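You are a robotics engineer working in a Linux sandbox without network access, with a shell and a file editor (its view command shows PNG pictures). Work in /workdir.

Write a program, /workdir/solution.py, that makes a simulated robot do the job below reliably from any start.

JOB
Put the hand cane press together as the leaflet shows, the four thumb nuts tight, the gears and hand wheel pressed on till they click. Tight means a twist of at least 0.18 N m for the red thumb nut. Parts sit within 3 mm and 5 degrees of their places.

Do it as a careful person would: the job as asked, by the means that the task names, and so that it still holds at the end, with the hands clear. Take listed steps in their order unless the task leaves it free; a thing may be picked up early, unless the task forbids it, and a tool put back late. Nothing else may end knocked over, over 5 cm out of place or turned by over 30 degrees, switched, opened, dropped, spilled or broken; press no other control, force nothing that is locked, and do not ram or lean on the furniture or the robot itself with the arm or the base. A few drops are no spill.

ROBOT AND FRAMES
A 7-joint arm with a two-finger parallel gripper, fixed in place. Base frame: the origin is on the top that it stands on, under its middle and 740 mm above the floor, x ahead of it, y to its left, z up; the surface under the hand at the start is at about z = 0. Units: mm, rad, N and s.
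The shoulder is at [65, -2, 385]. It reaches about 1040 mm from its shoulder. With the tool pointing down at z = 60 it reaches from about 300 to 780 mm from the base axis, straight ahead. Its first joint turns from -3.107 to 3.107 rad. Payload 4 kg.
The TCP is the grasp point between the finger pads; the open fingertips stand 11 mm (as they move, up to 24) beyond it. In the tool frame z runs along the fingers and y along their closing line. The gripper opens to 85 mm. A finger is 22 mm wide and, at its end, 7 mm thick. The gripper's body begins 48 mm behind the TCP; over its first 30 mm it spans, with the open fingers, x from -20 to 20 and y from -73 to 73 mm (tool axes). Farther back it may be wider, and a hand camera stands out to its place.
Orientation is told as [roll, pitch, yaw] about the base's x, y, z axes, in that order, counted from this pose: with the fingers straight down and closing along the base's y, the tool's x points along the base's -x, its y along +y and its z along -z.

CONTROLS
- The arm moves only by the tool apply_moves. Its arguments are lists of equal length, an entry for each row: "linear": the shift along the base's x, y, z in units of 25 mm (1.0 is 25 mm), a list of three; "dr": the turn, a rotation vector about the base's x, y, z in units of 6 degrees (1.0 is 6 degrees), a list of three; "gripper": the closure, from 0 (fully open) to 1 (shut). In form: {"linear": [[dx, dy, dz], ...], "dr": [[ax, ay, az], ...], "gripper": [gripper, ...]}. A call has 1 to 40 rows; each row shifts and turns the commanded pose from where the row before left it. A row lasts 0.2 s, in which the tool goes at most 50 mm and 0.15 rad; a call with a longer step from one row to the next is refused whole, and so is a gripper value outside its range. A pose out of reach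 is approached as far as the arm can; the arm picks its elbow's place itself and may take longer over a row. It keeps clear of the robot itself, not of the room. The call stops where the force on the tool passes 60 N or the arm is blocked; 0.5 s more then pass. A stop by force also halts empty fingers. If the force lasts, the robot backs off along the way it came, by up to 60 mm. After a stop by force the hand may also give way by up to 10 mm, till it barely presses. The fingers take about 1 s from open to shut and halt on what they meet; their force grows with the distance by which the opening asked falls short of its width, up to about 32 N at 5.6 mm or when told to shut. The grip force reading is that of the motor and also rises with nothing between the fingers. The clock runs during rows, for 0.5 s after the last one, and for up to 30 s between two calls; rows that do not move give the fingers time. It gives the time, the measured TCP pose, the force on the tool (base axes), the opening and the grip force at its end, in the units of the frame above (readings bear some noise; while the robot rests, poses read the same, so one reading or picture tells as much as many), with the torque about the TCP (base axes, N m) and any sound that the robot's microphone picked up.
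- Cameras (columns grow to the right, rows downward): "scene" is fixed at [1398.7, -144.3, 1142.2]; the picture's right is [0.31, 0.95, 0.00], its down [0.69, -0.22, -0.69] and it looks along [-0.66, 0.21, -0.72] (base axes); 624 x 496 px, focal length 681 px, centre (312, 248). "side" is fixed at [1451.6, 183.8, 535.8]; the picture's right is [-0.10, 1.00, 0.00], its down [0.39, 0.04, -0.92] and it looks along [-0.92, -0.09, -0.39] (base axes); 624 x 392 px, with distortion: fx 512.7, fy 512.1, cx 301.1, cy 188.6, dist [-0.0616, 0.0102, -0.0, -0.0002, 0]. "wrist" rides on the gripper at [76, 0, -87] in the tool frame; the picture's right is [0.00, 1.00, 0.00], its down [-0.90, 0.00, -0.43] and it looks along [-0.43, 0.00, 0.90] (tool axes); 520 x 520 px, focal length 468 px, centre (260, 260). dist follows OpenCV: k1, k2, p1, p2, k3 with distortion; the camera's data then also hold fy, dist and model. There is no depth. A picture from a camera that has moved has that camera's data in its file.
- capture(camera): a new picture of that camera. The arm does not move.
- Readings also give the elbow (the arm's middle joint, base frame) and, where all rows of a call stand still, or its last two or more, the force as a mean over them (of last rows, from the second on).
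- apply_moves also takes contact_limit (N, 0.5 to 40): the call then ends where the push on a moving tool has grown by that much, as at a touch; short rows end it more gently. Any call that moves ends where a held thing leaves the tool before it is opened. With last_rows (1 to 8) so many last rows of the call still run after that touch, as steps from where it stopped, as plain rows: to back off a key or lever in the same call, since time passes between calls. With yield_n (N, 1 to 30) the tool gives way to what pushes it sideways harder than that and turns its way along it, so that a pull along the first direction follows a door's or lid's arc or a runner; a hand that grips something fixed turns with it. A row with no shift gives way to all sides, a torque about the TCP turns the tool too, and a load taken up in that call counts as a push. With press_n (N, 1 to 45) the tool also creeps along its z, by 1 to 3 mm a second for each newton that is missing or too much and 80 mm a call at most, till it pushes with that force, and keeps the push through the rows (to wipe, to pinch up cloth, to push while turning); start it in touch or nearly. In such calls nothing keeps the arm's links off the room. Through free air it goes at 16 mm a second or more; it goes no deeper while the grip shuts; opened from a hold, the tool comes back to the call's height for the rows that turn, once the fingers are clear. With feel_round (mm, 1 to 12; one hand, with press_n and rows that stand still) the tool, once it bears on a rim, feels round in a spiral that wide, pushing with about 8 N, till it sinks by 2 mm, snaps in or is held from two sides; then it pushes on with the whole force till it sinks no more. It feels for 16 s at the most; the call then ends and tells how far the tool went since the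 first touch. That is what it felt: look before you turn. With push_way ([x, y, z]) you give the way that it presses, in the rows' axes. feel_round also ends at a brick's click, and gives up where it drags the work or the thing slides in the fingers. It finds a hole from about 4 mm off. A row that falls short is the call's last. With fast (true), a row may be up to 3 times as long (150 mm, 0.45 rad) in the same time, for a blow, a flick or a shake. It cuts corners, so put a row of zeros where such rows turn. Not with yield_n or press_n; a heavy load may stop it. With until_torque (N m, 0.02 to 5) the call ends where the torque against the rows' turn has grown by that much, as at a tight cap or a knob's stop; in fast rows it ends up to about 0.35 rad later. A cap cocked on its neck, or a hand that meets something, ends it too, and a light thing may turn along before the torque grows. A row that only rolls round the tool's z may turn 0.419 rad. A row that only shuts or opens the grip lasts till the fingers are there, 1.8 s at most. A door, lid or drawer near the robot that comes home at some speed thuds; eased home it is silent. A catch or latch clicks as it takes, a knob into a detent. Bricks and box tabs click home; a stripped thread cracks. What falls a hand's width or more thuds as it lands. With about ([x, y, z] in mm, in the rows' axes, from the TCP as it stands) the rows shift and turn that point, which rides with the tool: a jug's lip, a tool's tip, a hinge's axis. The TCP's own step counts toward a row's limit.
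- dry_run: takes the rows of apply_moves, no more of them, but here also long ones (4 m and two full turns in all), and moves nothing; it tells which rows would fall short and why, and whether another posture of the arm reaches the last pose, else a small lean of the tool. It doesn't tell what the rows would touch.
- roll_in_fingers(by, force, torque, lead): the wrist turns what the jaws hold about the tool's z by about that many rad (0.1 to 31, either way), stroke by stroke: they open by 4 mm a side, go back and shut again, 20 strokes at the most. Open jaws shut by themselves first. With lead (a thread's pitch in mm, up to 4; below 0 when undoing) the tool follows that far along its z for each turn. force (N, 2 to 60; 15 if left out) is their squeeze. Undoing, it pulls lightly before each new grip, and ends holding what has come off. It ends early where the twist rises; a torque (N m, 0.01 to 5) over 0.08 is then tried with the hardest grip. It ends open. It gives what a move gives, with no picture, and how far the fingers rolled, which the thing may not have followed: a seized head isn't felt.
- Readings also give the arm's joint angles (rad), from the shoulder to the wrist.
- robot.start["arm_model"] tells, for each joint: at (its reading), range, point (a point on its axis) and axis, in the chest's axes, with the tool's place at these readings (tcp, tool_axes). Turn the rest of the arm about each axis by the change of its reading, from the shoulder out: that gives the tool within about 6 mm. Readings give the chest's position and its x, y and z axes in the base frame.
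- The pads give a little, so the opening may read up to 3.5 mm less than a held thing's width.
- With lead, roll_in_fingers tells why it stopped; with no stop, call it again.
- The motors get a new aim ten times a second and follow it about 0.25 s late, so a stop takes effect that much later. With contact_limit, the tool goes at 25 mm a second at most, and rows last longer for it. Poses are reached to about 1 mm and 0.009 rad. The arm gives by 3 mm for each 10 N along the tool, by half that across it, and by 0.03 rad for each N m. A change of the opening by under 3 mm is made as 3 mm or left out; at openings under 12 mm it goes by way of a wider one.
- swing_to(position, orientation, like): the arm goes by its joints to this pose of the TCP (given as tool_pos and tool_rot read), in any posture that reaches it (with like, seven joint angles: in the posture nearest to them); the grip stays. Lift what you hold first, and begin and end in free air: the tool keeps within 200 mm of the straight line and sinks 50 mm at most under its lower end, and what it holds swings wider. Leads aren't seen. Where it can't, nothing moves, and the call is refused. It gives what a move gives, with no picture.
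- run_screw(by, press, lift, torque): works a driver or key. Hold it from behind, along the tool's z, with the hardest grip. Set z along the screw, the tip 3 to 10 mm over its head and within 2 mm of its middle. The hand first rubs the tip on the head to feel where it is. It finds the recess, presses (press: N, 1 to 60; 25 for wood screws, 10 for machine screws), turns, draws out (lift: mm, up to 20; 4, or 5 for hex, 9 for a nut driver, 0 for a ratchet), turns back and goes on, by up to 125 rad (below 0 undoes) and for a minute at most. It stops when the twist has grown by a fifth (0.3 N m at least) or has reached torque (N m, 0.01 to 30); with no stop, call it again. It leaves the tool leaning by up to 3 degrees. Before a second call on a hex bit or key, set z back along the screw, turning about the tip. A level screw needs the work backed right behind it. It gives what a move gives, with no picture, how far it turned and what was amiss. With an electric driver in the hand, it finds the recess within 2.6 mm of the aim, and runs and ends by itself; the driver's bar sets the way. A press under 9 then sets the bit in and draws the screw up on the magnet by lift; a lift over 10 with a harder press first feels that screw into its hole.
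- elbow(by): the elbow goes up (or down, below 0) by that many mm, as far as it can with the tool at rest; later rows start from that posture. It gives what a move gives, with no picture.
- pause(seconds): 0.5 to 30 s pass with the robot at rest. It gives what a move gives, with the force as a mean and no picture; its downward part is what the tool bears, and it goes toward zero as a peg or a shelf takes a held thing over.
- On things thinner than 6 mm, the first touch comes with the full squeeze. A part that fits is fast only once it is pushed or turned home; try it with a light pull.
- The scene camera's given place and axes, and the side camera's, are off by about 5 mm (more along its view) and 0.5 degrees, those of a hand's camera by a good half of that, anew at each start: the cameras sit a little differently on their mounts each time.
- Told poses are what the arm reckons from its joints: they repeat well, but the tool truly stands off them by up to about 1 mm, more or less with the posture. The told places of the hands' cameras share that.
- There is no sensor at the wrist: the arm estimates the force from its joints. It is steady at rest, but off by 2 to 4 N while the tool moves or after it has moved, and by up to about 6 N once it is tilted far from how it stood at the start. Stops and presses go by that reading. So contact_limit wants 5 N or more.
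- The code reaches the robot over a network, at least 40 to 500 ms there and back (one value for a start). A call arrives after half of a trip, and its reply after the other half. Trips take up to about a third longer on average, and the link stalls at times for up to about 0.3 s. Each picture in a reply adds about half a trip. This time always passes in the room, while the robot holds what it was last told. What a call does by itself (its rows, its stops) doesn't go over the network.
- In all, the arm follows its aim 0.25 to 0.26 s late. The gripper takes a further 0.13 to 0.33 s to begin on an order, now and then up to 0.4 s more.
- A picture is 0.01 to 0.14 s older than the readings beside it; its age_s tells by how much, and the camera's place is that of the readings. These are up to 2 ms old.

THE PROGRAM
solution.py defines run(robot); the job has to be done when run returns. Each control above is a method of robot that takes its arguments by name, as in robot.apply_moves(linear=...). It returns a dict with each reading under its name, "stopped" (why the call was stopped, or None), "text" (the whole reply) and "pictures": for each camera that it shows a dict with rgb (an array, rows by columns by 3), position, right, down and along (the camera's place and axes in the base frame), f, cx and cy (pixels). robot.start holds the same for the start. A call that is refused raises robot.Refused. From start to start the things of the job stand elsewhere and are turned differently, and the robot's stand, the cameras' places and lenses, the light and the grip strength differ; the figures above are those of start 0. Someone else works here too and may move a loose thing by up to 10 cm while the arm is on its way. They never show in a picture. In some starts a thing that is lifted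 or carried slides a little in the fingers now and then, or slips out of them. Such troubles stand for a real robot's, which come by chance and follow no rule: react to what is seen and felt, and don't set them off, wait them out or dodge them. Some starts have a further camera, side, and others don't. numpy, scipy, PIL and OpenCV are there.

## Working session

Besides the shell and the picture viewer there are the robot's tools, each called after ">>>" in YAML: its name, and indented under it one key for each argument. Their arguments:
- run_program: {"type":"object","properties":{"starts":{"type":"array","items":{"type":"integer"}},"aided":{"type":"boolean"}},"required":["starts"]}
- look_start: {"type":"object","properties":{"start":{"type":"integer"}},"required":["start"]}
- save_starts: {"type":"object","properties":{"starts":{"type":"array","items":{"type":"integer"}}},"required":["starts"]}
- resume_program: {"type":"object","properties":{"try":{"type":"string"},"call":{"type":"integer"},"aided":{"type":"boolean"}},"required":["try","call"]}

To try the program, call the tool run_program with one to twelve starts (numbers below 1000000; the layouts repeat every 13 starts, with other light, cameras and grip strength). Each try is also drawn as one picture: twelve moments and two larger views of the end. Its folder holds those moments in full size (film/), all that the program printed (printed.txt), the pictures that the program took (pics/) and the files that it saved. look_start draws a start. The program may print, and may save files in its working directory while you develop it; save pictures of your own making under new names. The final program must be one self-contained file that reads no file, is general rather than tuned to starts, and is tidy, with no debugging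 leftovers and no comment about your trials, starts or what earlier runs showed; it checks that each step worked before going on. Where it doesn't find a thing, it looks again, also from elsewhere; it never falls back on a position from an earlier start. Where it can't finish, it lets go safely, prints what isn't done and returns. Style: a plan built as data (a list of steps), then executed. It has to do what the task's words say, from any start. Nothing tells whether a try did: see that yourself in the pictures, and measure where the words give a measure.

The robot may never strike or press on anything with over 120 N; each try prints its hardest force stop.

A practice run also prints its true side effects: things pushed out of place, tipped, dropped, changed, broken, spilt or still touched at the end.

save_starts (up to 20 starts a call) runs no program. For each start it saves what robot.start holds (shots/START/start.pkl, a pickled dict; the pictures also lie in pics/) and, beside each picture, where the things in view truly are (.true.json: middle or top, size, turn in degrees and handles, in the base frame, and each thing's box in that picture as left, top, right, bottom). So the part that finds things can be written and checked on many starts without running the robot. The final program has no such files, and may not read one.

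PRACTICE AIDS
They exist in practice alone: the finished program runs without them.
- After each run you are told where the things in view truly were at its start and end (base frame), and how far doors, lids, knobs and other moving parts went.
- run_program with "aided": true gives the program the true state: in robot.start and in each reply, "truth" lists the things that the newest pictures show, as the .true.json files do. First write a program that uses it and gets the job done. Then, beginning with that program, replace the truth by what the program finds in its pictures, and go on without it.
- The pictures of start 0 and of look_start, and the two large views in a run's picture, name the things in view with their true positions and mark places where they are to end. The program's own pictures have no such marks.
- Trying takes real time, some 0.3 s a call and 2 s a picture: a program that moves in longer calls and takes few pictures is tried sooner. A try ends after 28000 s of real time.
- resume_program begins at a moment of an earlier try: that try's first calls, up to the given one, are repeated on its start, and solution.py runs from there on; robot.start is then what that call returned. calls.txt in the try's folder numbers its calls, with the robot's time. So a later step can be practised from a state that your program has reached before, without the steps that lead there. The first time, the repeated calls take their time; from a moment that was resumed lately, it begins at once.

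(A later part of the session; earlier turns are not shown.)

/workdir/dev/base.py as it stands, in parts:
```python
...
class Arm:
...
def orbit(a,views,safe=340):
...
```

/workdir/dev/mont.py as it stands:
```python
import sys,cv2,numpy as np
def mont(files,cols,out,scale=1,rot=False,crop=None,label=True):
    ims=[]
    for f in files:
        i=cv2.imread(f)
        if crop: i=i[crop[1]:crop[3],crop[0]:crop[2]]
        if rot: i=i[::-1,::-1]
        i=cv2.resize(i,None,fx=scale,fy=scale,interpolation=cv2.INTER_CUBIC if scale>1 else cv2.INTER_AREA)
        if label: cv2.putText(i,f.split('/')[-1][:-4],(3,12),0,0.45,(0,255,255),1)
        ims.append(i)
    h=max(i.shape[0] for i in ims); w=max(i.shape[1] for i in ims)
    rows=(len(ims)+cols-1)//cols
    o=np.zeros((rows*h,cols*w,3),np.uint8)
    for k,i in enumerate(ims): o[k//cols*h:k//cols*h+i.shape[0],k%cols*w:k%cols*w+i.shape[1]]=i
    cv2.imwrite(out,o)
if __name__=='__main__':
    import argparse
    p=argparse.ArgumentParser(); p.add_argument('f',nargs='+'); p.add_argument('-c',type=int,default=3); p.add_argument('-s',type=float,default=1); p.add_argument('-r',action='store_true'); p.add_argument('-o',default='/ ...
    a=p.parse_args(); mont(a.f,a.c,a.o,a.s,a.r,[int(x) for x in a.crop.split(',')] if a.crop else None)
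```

View /workdir/v/a.png

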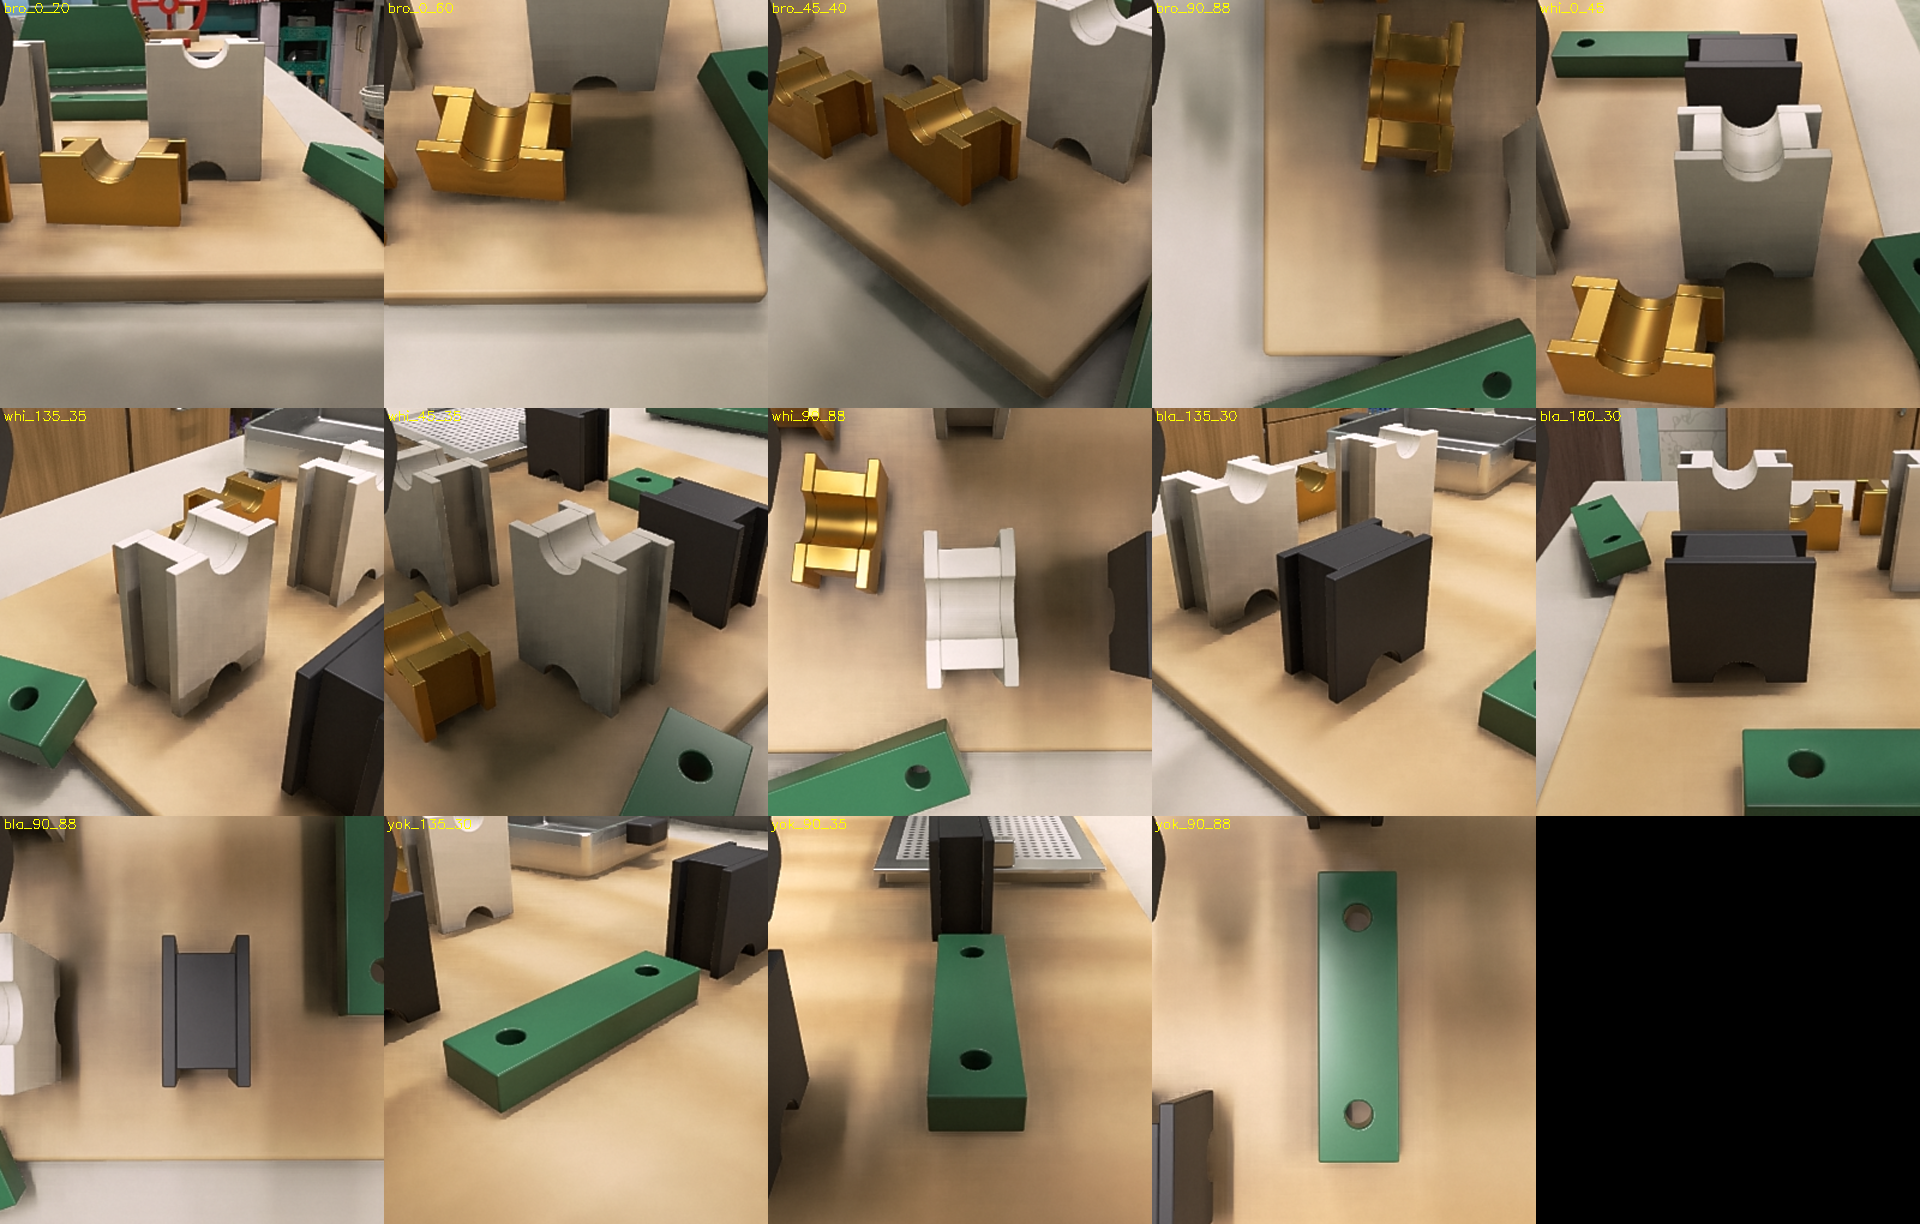

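View /workdir/v/b.png

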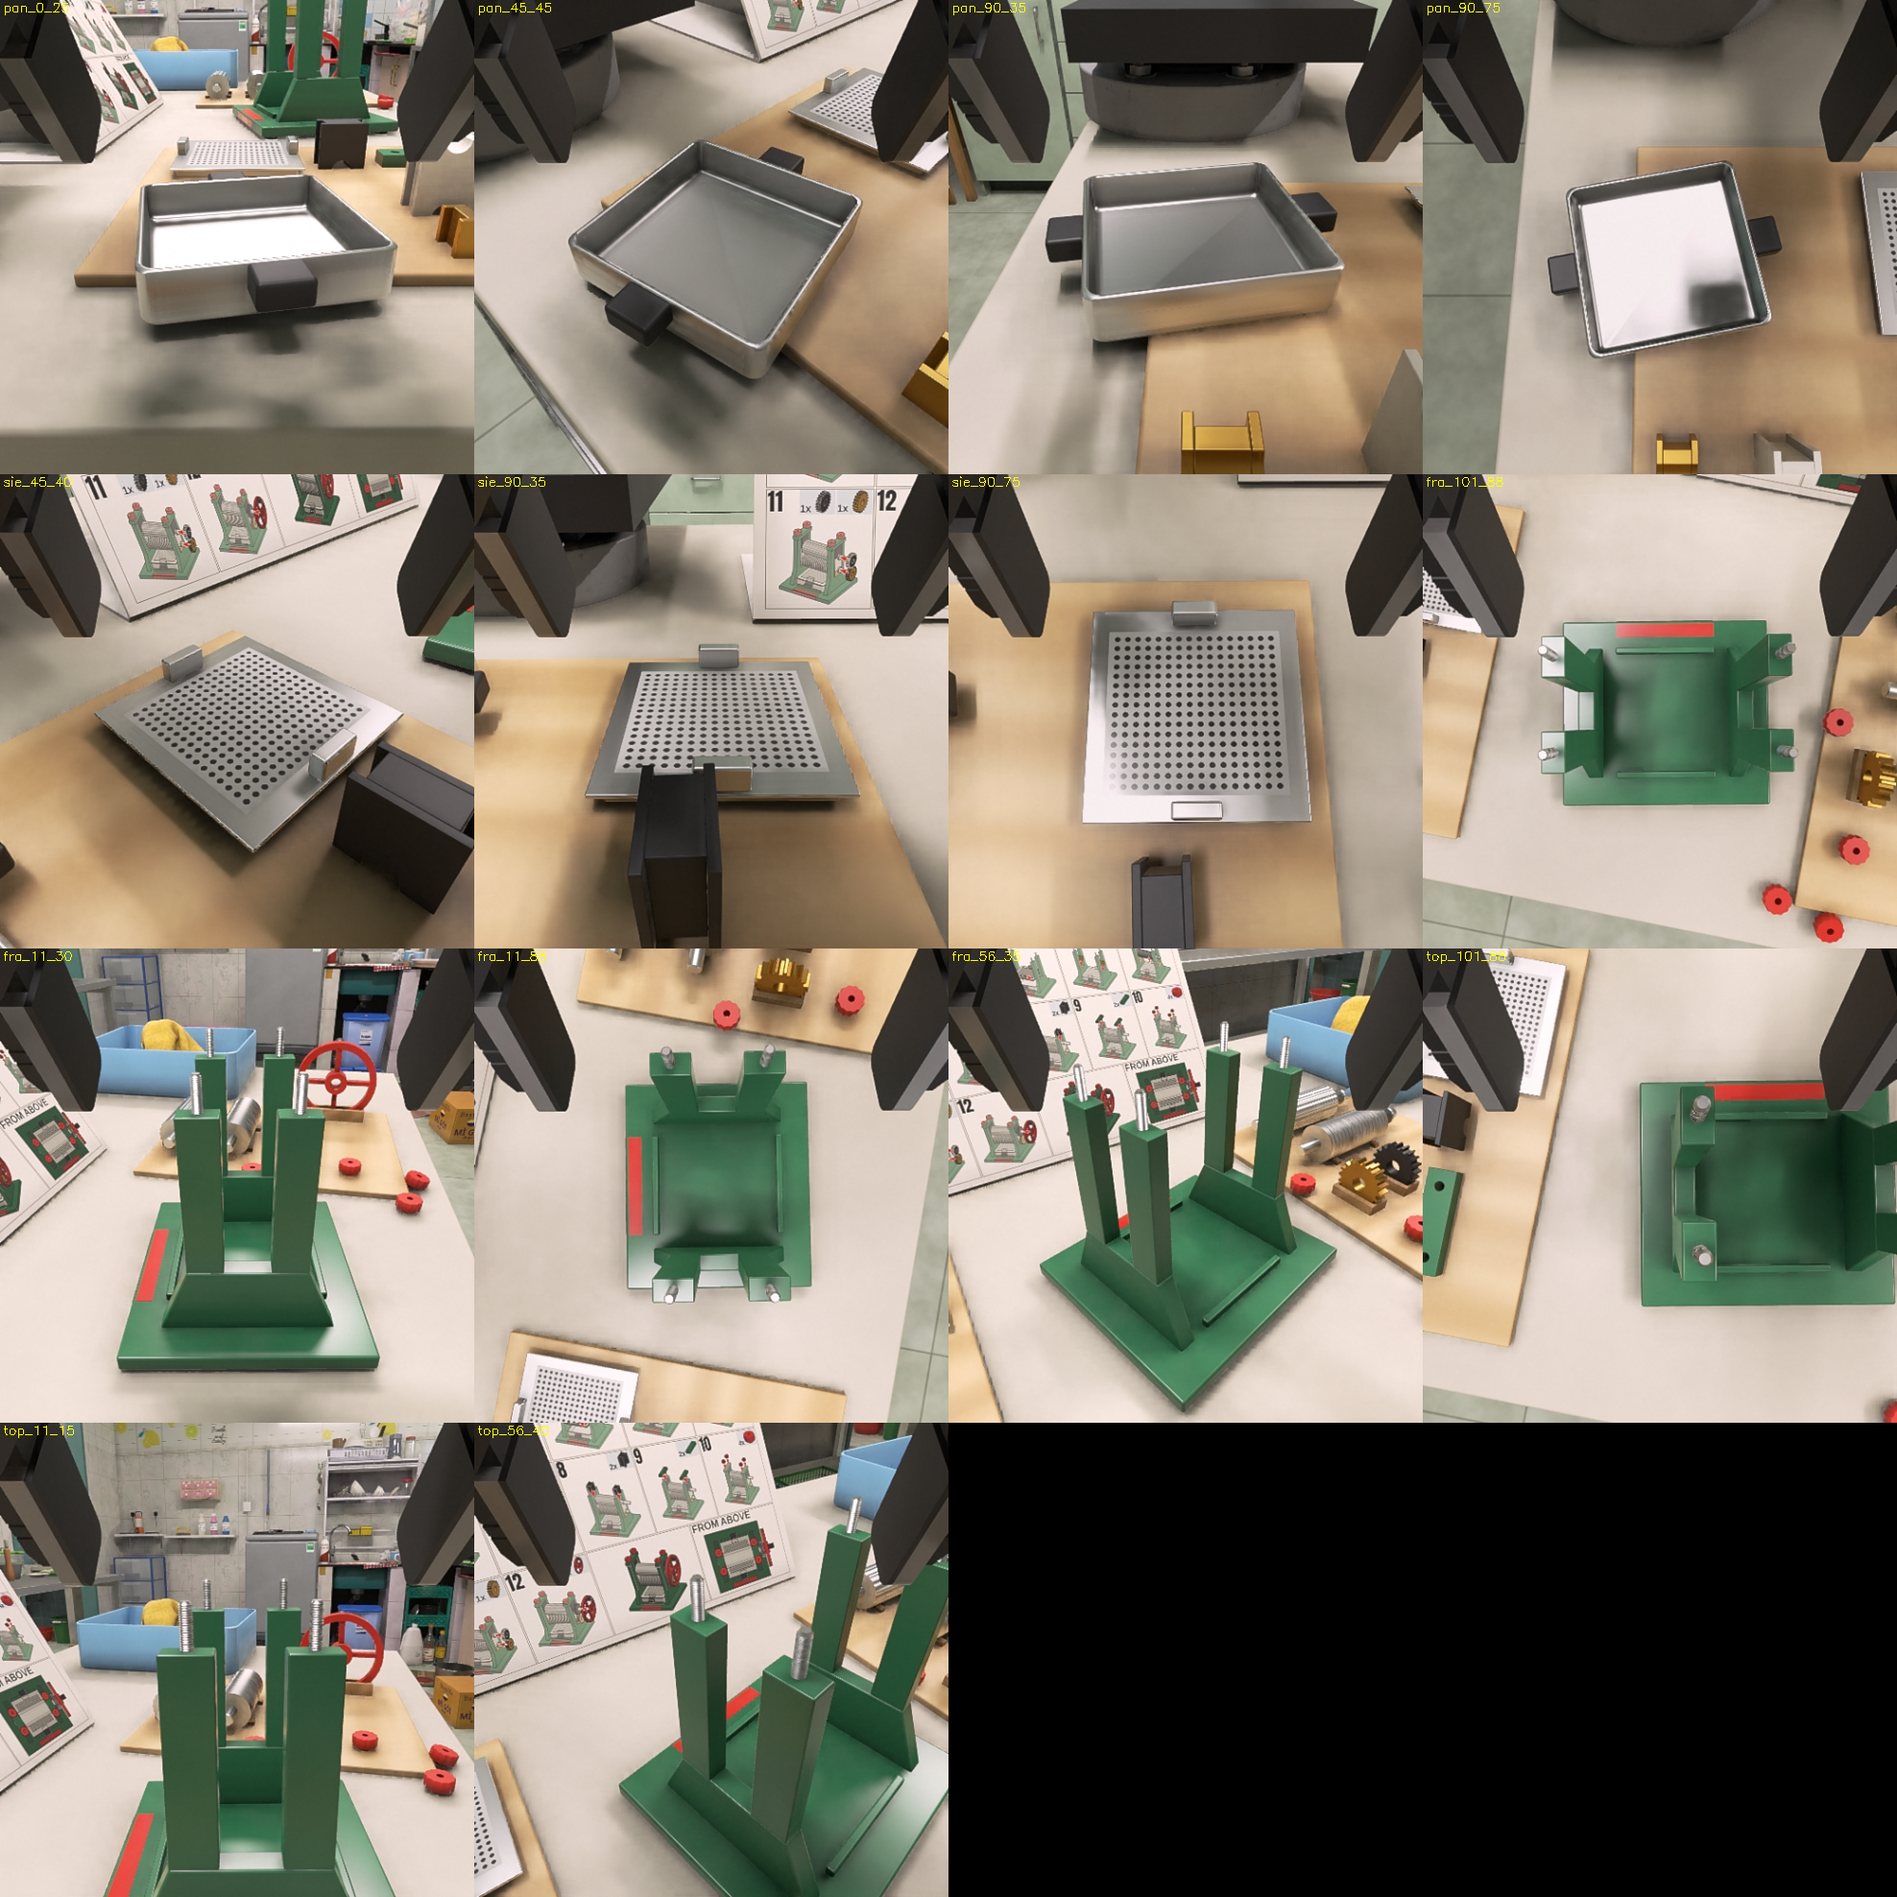

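```bash
cd /workdir; cat >> dev/base.py <<'EOF'
def ray(p,u,v):
    x=(u-p['cx'])/p['f'];y=(v-p['cy'])/p['f']
    return np.array(p['position']),np.array(p['right'])*x+np.array(p['down'])*y+np.array(p['along'])
def onz(p,u,v,z):
    o,r=ray(p,u,v); return o+r*(z-o[2])/r[2]
EOF
python3 - <<'EOF'
import sys; sys.path.insert(0,'/workdir/dev')
from base import *
d=pickle.load(open('/workdir/shots/0/start.pkl','rb'))
w=d['pictures']['wrist']
print(onz(w,188,295,38),onz(w,228,258,38),onz(w,362,208,75),onz(w,317,317,23))
EOF
cat > solution.py <<'EOF'
import sys; sys.path.insert(0,'/workdir/dev')
from base import *
def run(robot):
    a=Arm(robot)
    V=[]
    V+=[('gb',[335,348,35],150,az,el) for az,el in [(135,25),(135,50),(90,40),(45,55),(45,88),(135,88),(180,40)]]
    V+=[('gk',[298,385,35],150,az,el) for az,el in [(-45,45),(-10,40),(45,65),(45,88)]]
    V+=[('whe',[243,505,72],220,az,el) for az,el in [(135,25),(135,50),(90,35),(45,35),(45,88),(0,35),(-45,45)]]
    V+=[('rs',[228,345,30],230,az,el) for az,el in [(45,50),(45,88),(135,88),(90,45),(135,35),(-45,40),(0,45)]]
    V+=[('rl',[167,299,30],240,az,el) for az,el in [(45,60),(45,88),(135,88),(135,40),(-45,40)]]
    V+=[('nut',[255,417,16],135,az,el) for az,el in [(45,45),(45,88)]]
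    V+=[('nuu',[347,534,11],150,az,el) for az,el in [(135,35),(90,55),(45,65),(180,40)]]
    orbit(a,V)
EOF
```

```text
[335.33723035 342.28352752  38.        ] [296.41855981 381.48420787  38.        ] [235.37755903 491.10620685  75.        ] [369.61369856 468.4392843   23.        ]
```

>>> run_program:
  starts: [0]

```text
start 0: the program ran to its end; ended at 392 s after 144 calls; force stops 1, the hardest at 80 N; side effects: none; picture: runs/006_start0/film.png
truly, at the start (base frame, mm): green cane press frame middle [498.0, 237.0, 95.0], turned -107.0 degrees; steel juice pan middle [708.0, -159.0, 20.0], turned 64.0 degrees; pulp sieve middle [561.0, -38.0, 19.0], turned 135.0 degrees; bronze bearing middle [771.0, -71.0, 18.0], turned 135.0 degrees; white spacer bearing middle [732.0, -32.0, 31.0], turned 135.0 degrees; black pressure bearing middle [693.0, 7.0, 27.0], turned 135.0 degrees; green yoke middle [680.0, 69.0, 14.0], turned 135.0 degrees; bronze bearing middle [609.0, 122.0, 14.0], turned -69.0 degrees; white spacer bearing middle [785.0, 21.0, 31.0], turned 135.0 degrees; black pressure bearing middle [763.0, 77.0, 27.0], turned 30.0 degrees; green yoke middle [710.0, 180.0, 6.0], turned -131.0 degrees; grooved short roller middle [228.0, 345.0, 30.0], turned -136.0 degrees; fluted long roller middle [167.0, 299.0, 30.0], turned -134.0 degrees; red thumb nut middle [255.0, 417.0, 16.0], turned -111.0 degrees; red thumb nut middle [410.0, 376.0, 16.0], turned -24.0 degrees; red thumb nut middle [347.0, 534.0, 11.0], turned 180.0 degrees
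truly, at the end (base frame, mm): green cane press frame middle [498.0, 237.0, 95.0], turned -107.0 degrees; steel juice pan middle [708.0, -159.0, 20.0], turned 64.0 degrees; pulp sieve middle [561.0, -38.0, 19.0], turned 135.0 degrees; bronze bearing middle [771.0, -71.0, 18.0], turned 135.0 degrees; white spacer bearing middle [732.0, -32.0, 31.0], turned 135.0 degrees; black pressure bearing middle [693.0, 7.0, 27.0], turned 135.0 degrees; green yoke middle [680.0, 69.0, 14.0], turned 135.0 degrees; bronze bearing middle [609.0, 122.0, 14.0], turned -69.0 degrees; white spacer bearing middle [785.0, 21.0, 31.0], turned 135.0 degrees; black pressure bearing middle [763.0, 77.0, 27.0], turned 30.0 degrees; green yoke middle [710.0, 180.0, 6.0], turned -131.0 degrees; grooved short roller middle [228.0, 345.0, 30.0], turned -135.0 degrees; fluted long roller middle [167.0, 299.0, 30.0], turned -135.0 degrees; red thumb nut middle [254.0, 417.0, 16.0], turned -111.0 degrees; red thumb nut middle [410.0, 376.0, 16.0], turned -24.0 degrees; red thumb nut middle [346.0, 534.0, 11.0], turned -180.0 degrees
stopped stopped in row 8: the force on the tool passed its limit at 80 N (the readings are from after the stop); the commanded pose is now the measured one
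nut 45 88 short 54
nuu 90 55 short 5
```

```bash
cd /workdir; r=runs/006_start0; python3 dev/mont.py -r -c 6 --crop 120,110,400,410 -s 1.15 $r/gb_*.png $r/gk_*.png $r/nu*.png; python3 dev/mont.py -r -c 5 -s 0.9 --crop 50,60,470,480 -o v/b.png $r/whe_*.png $r/rs_*.png $r/rl_*.png
```

```text
(no output)
```

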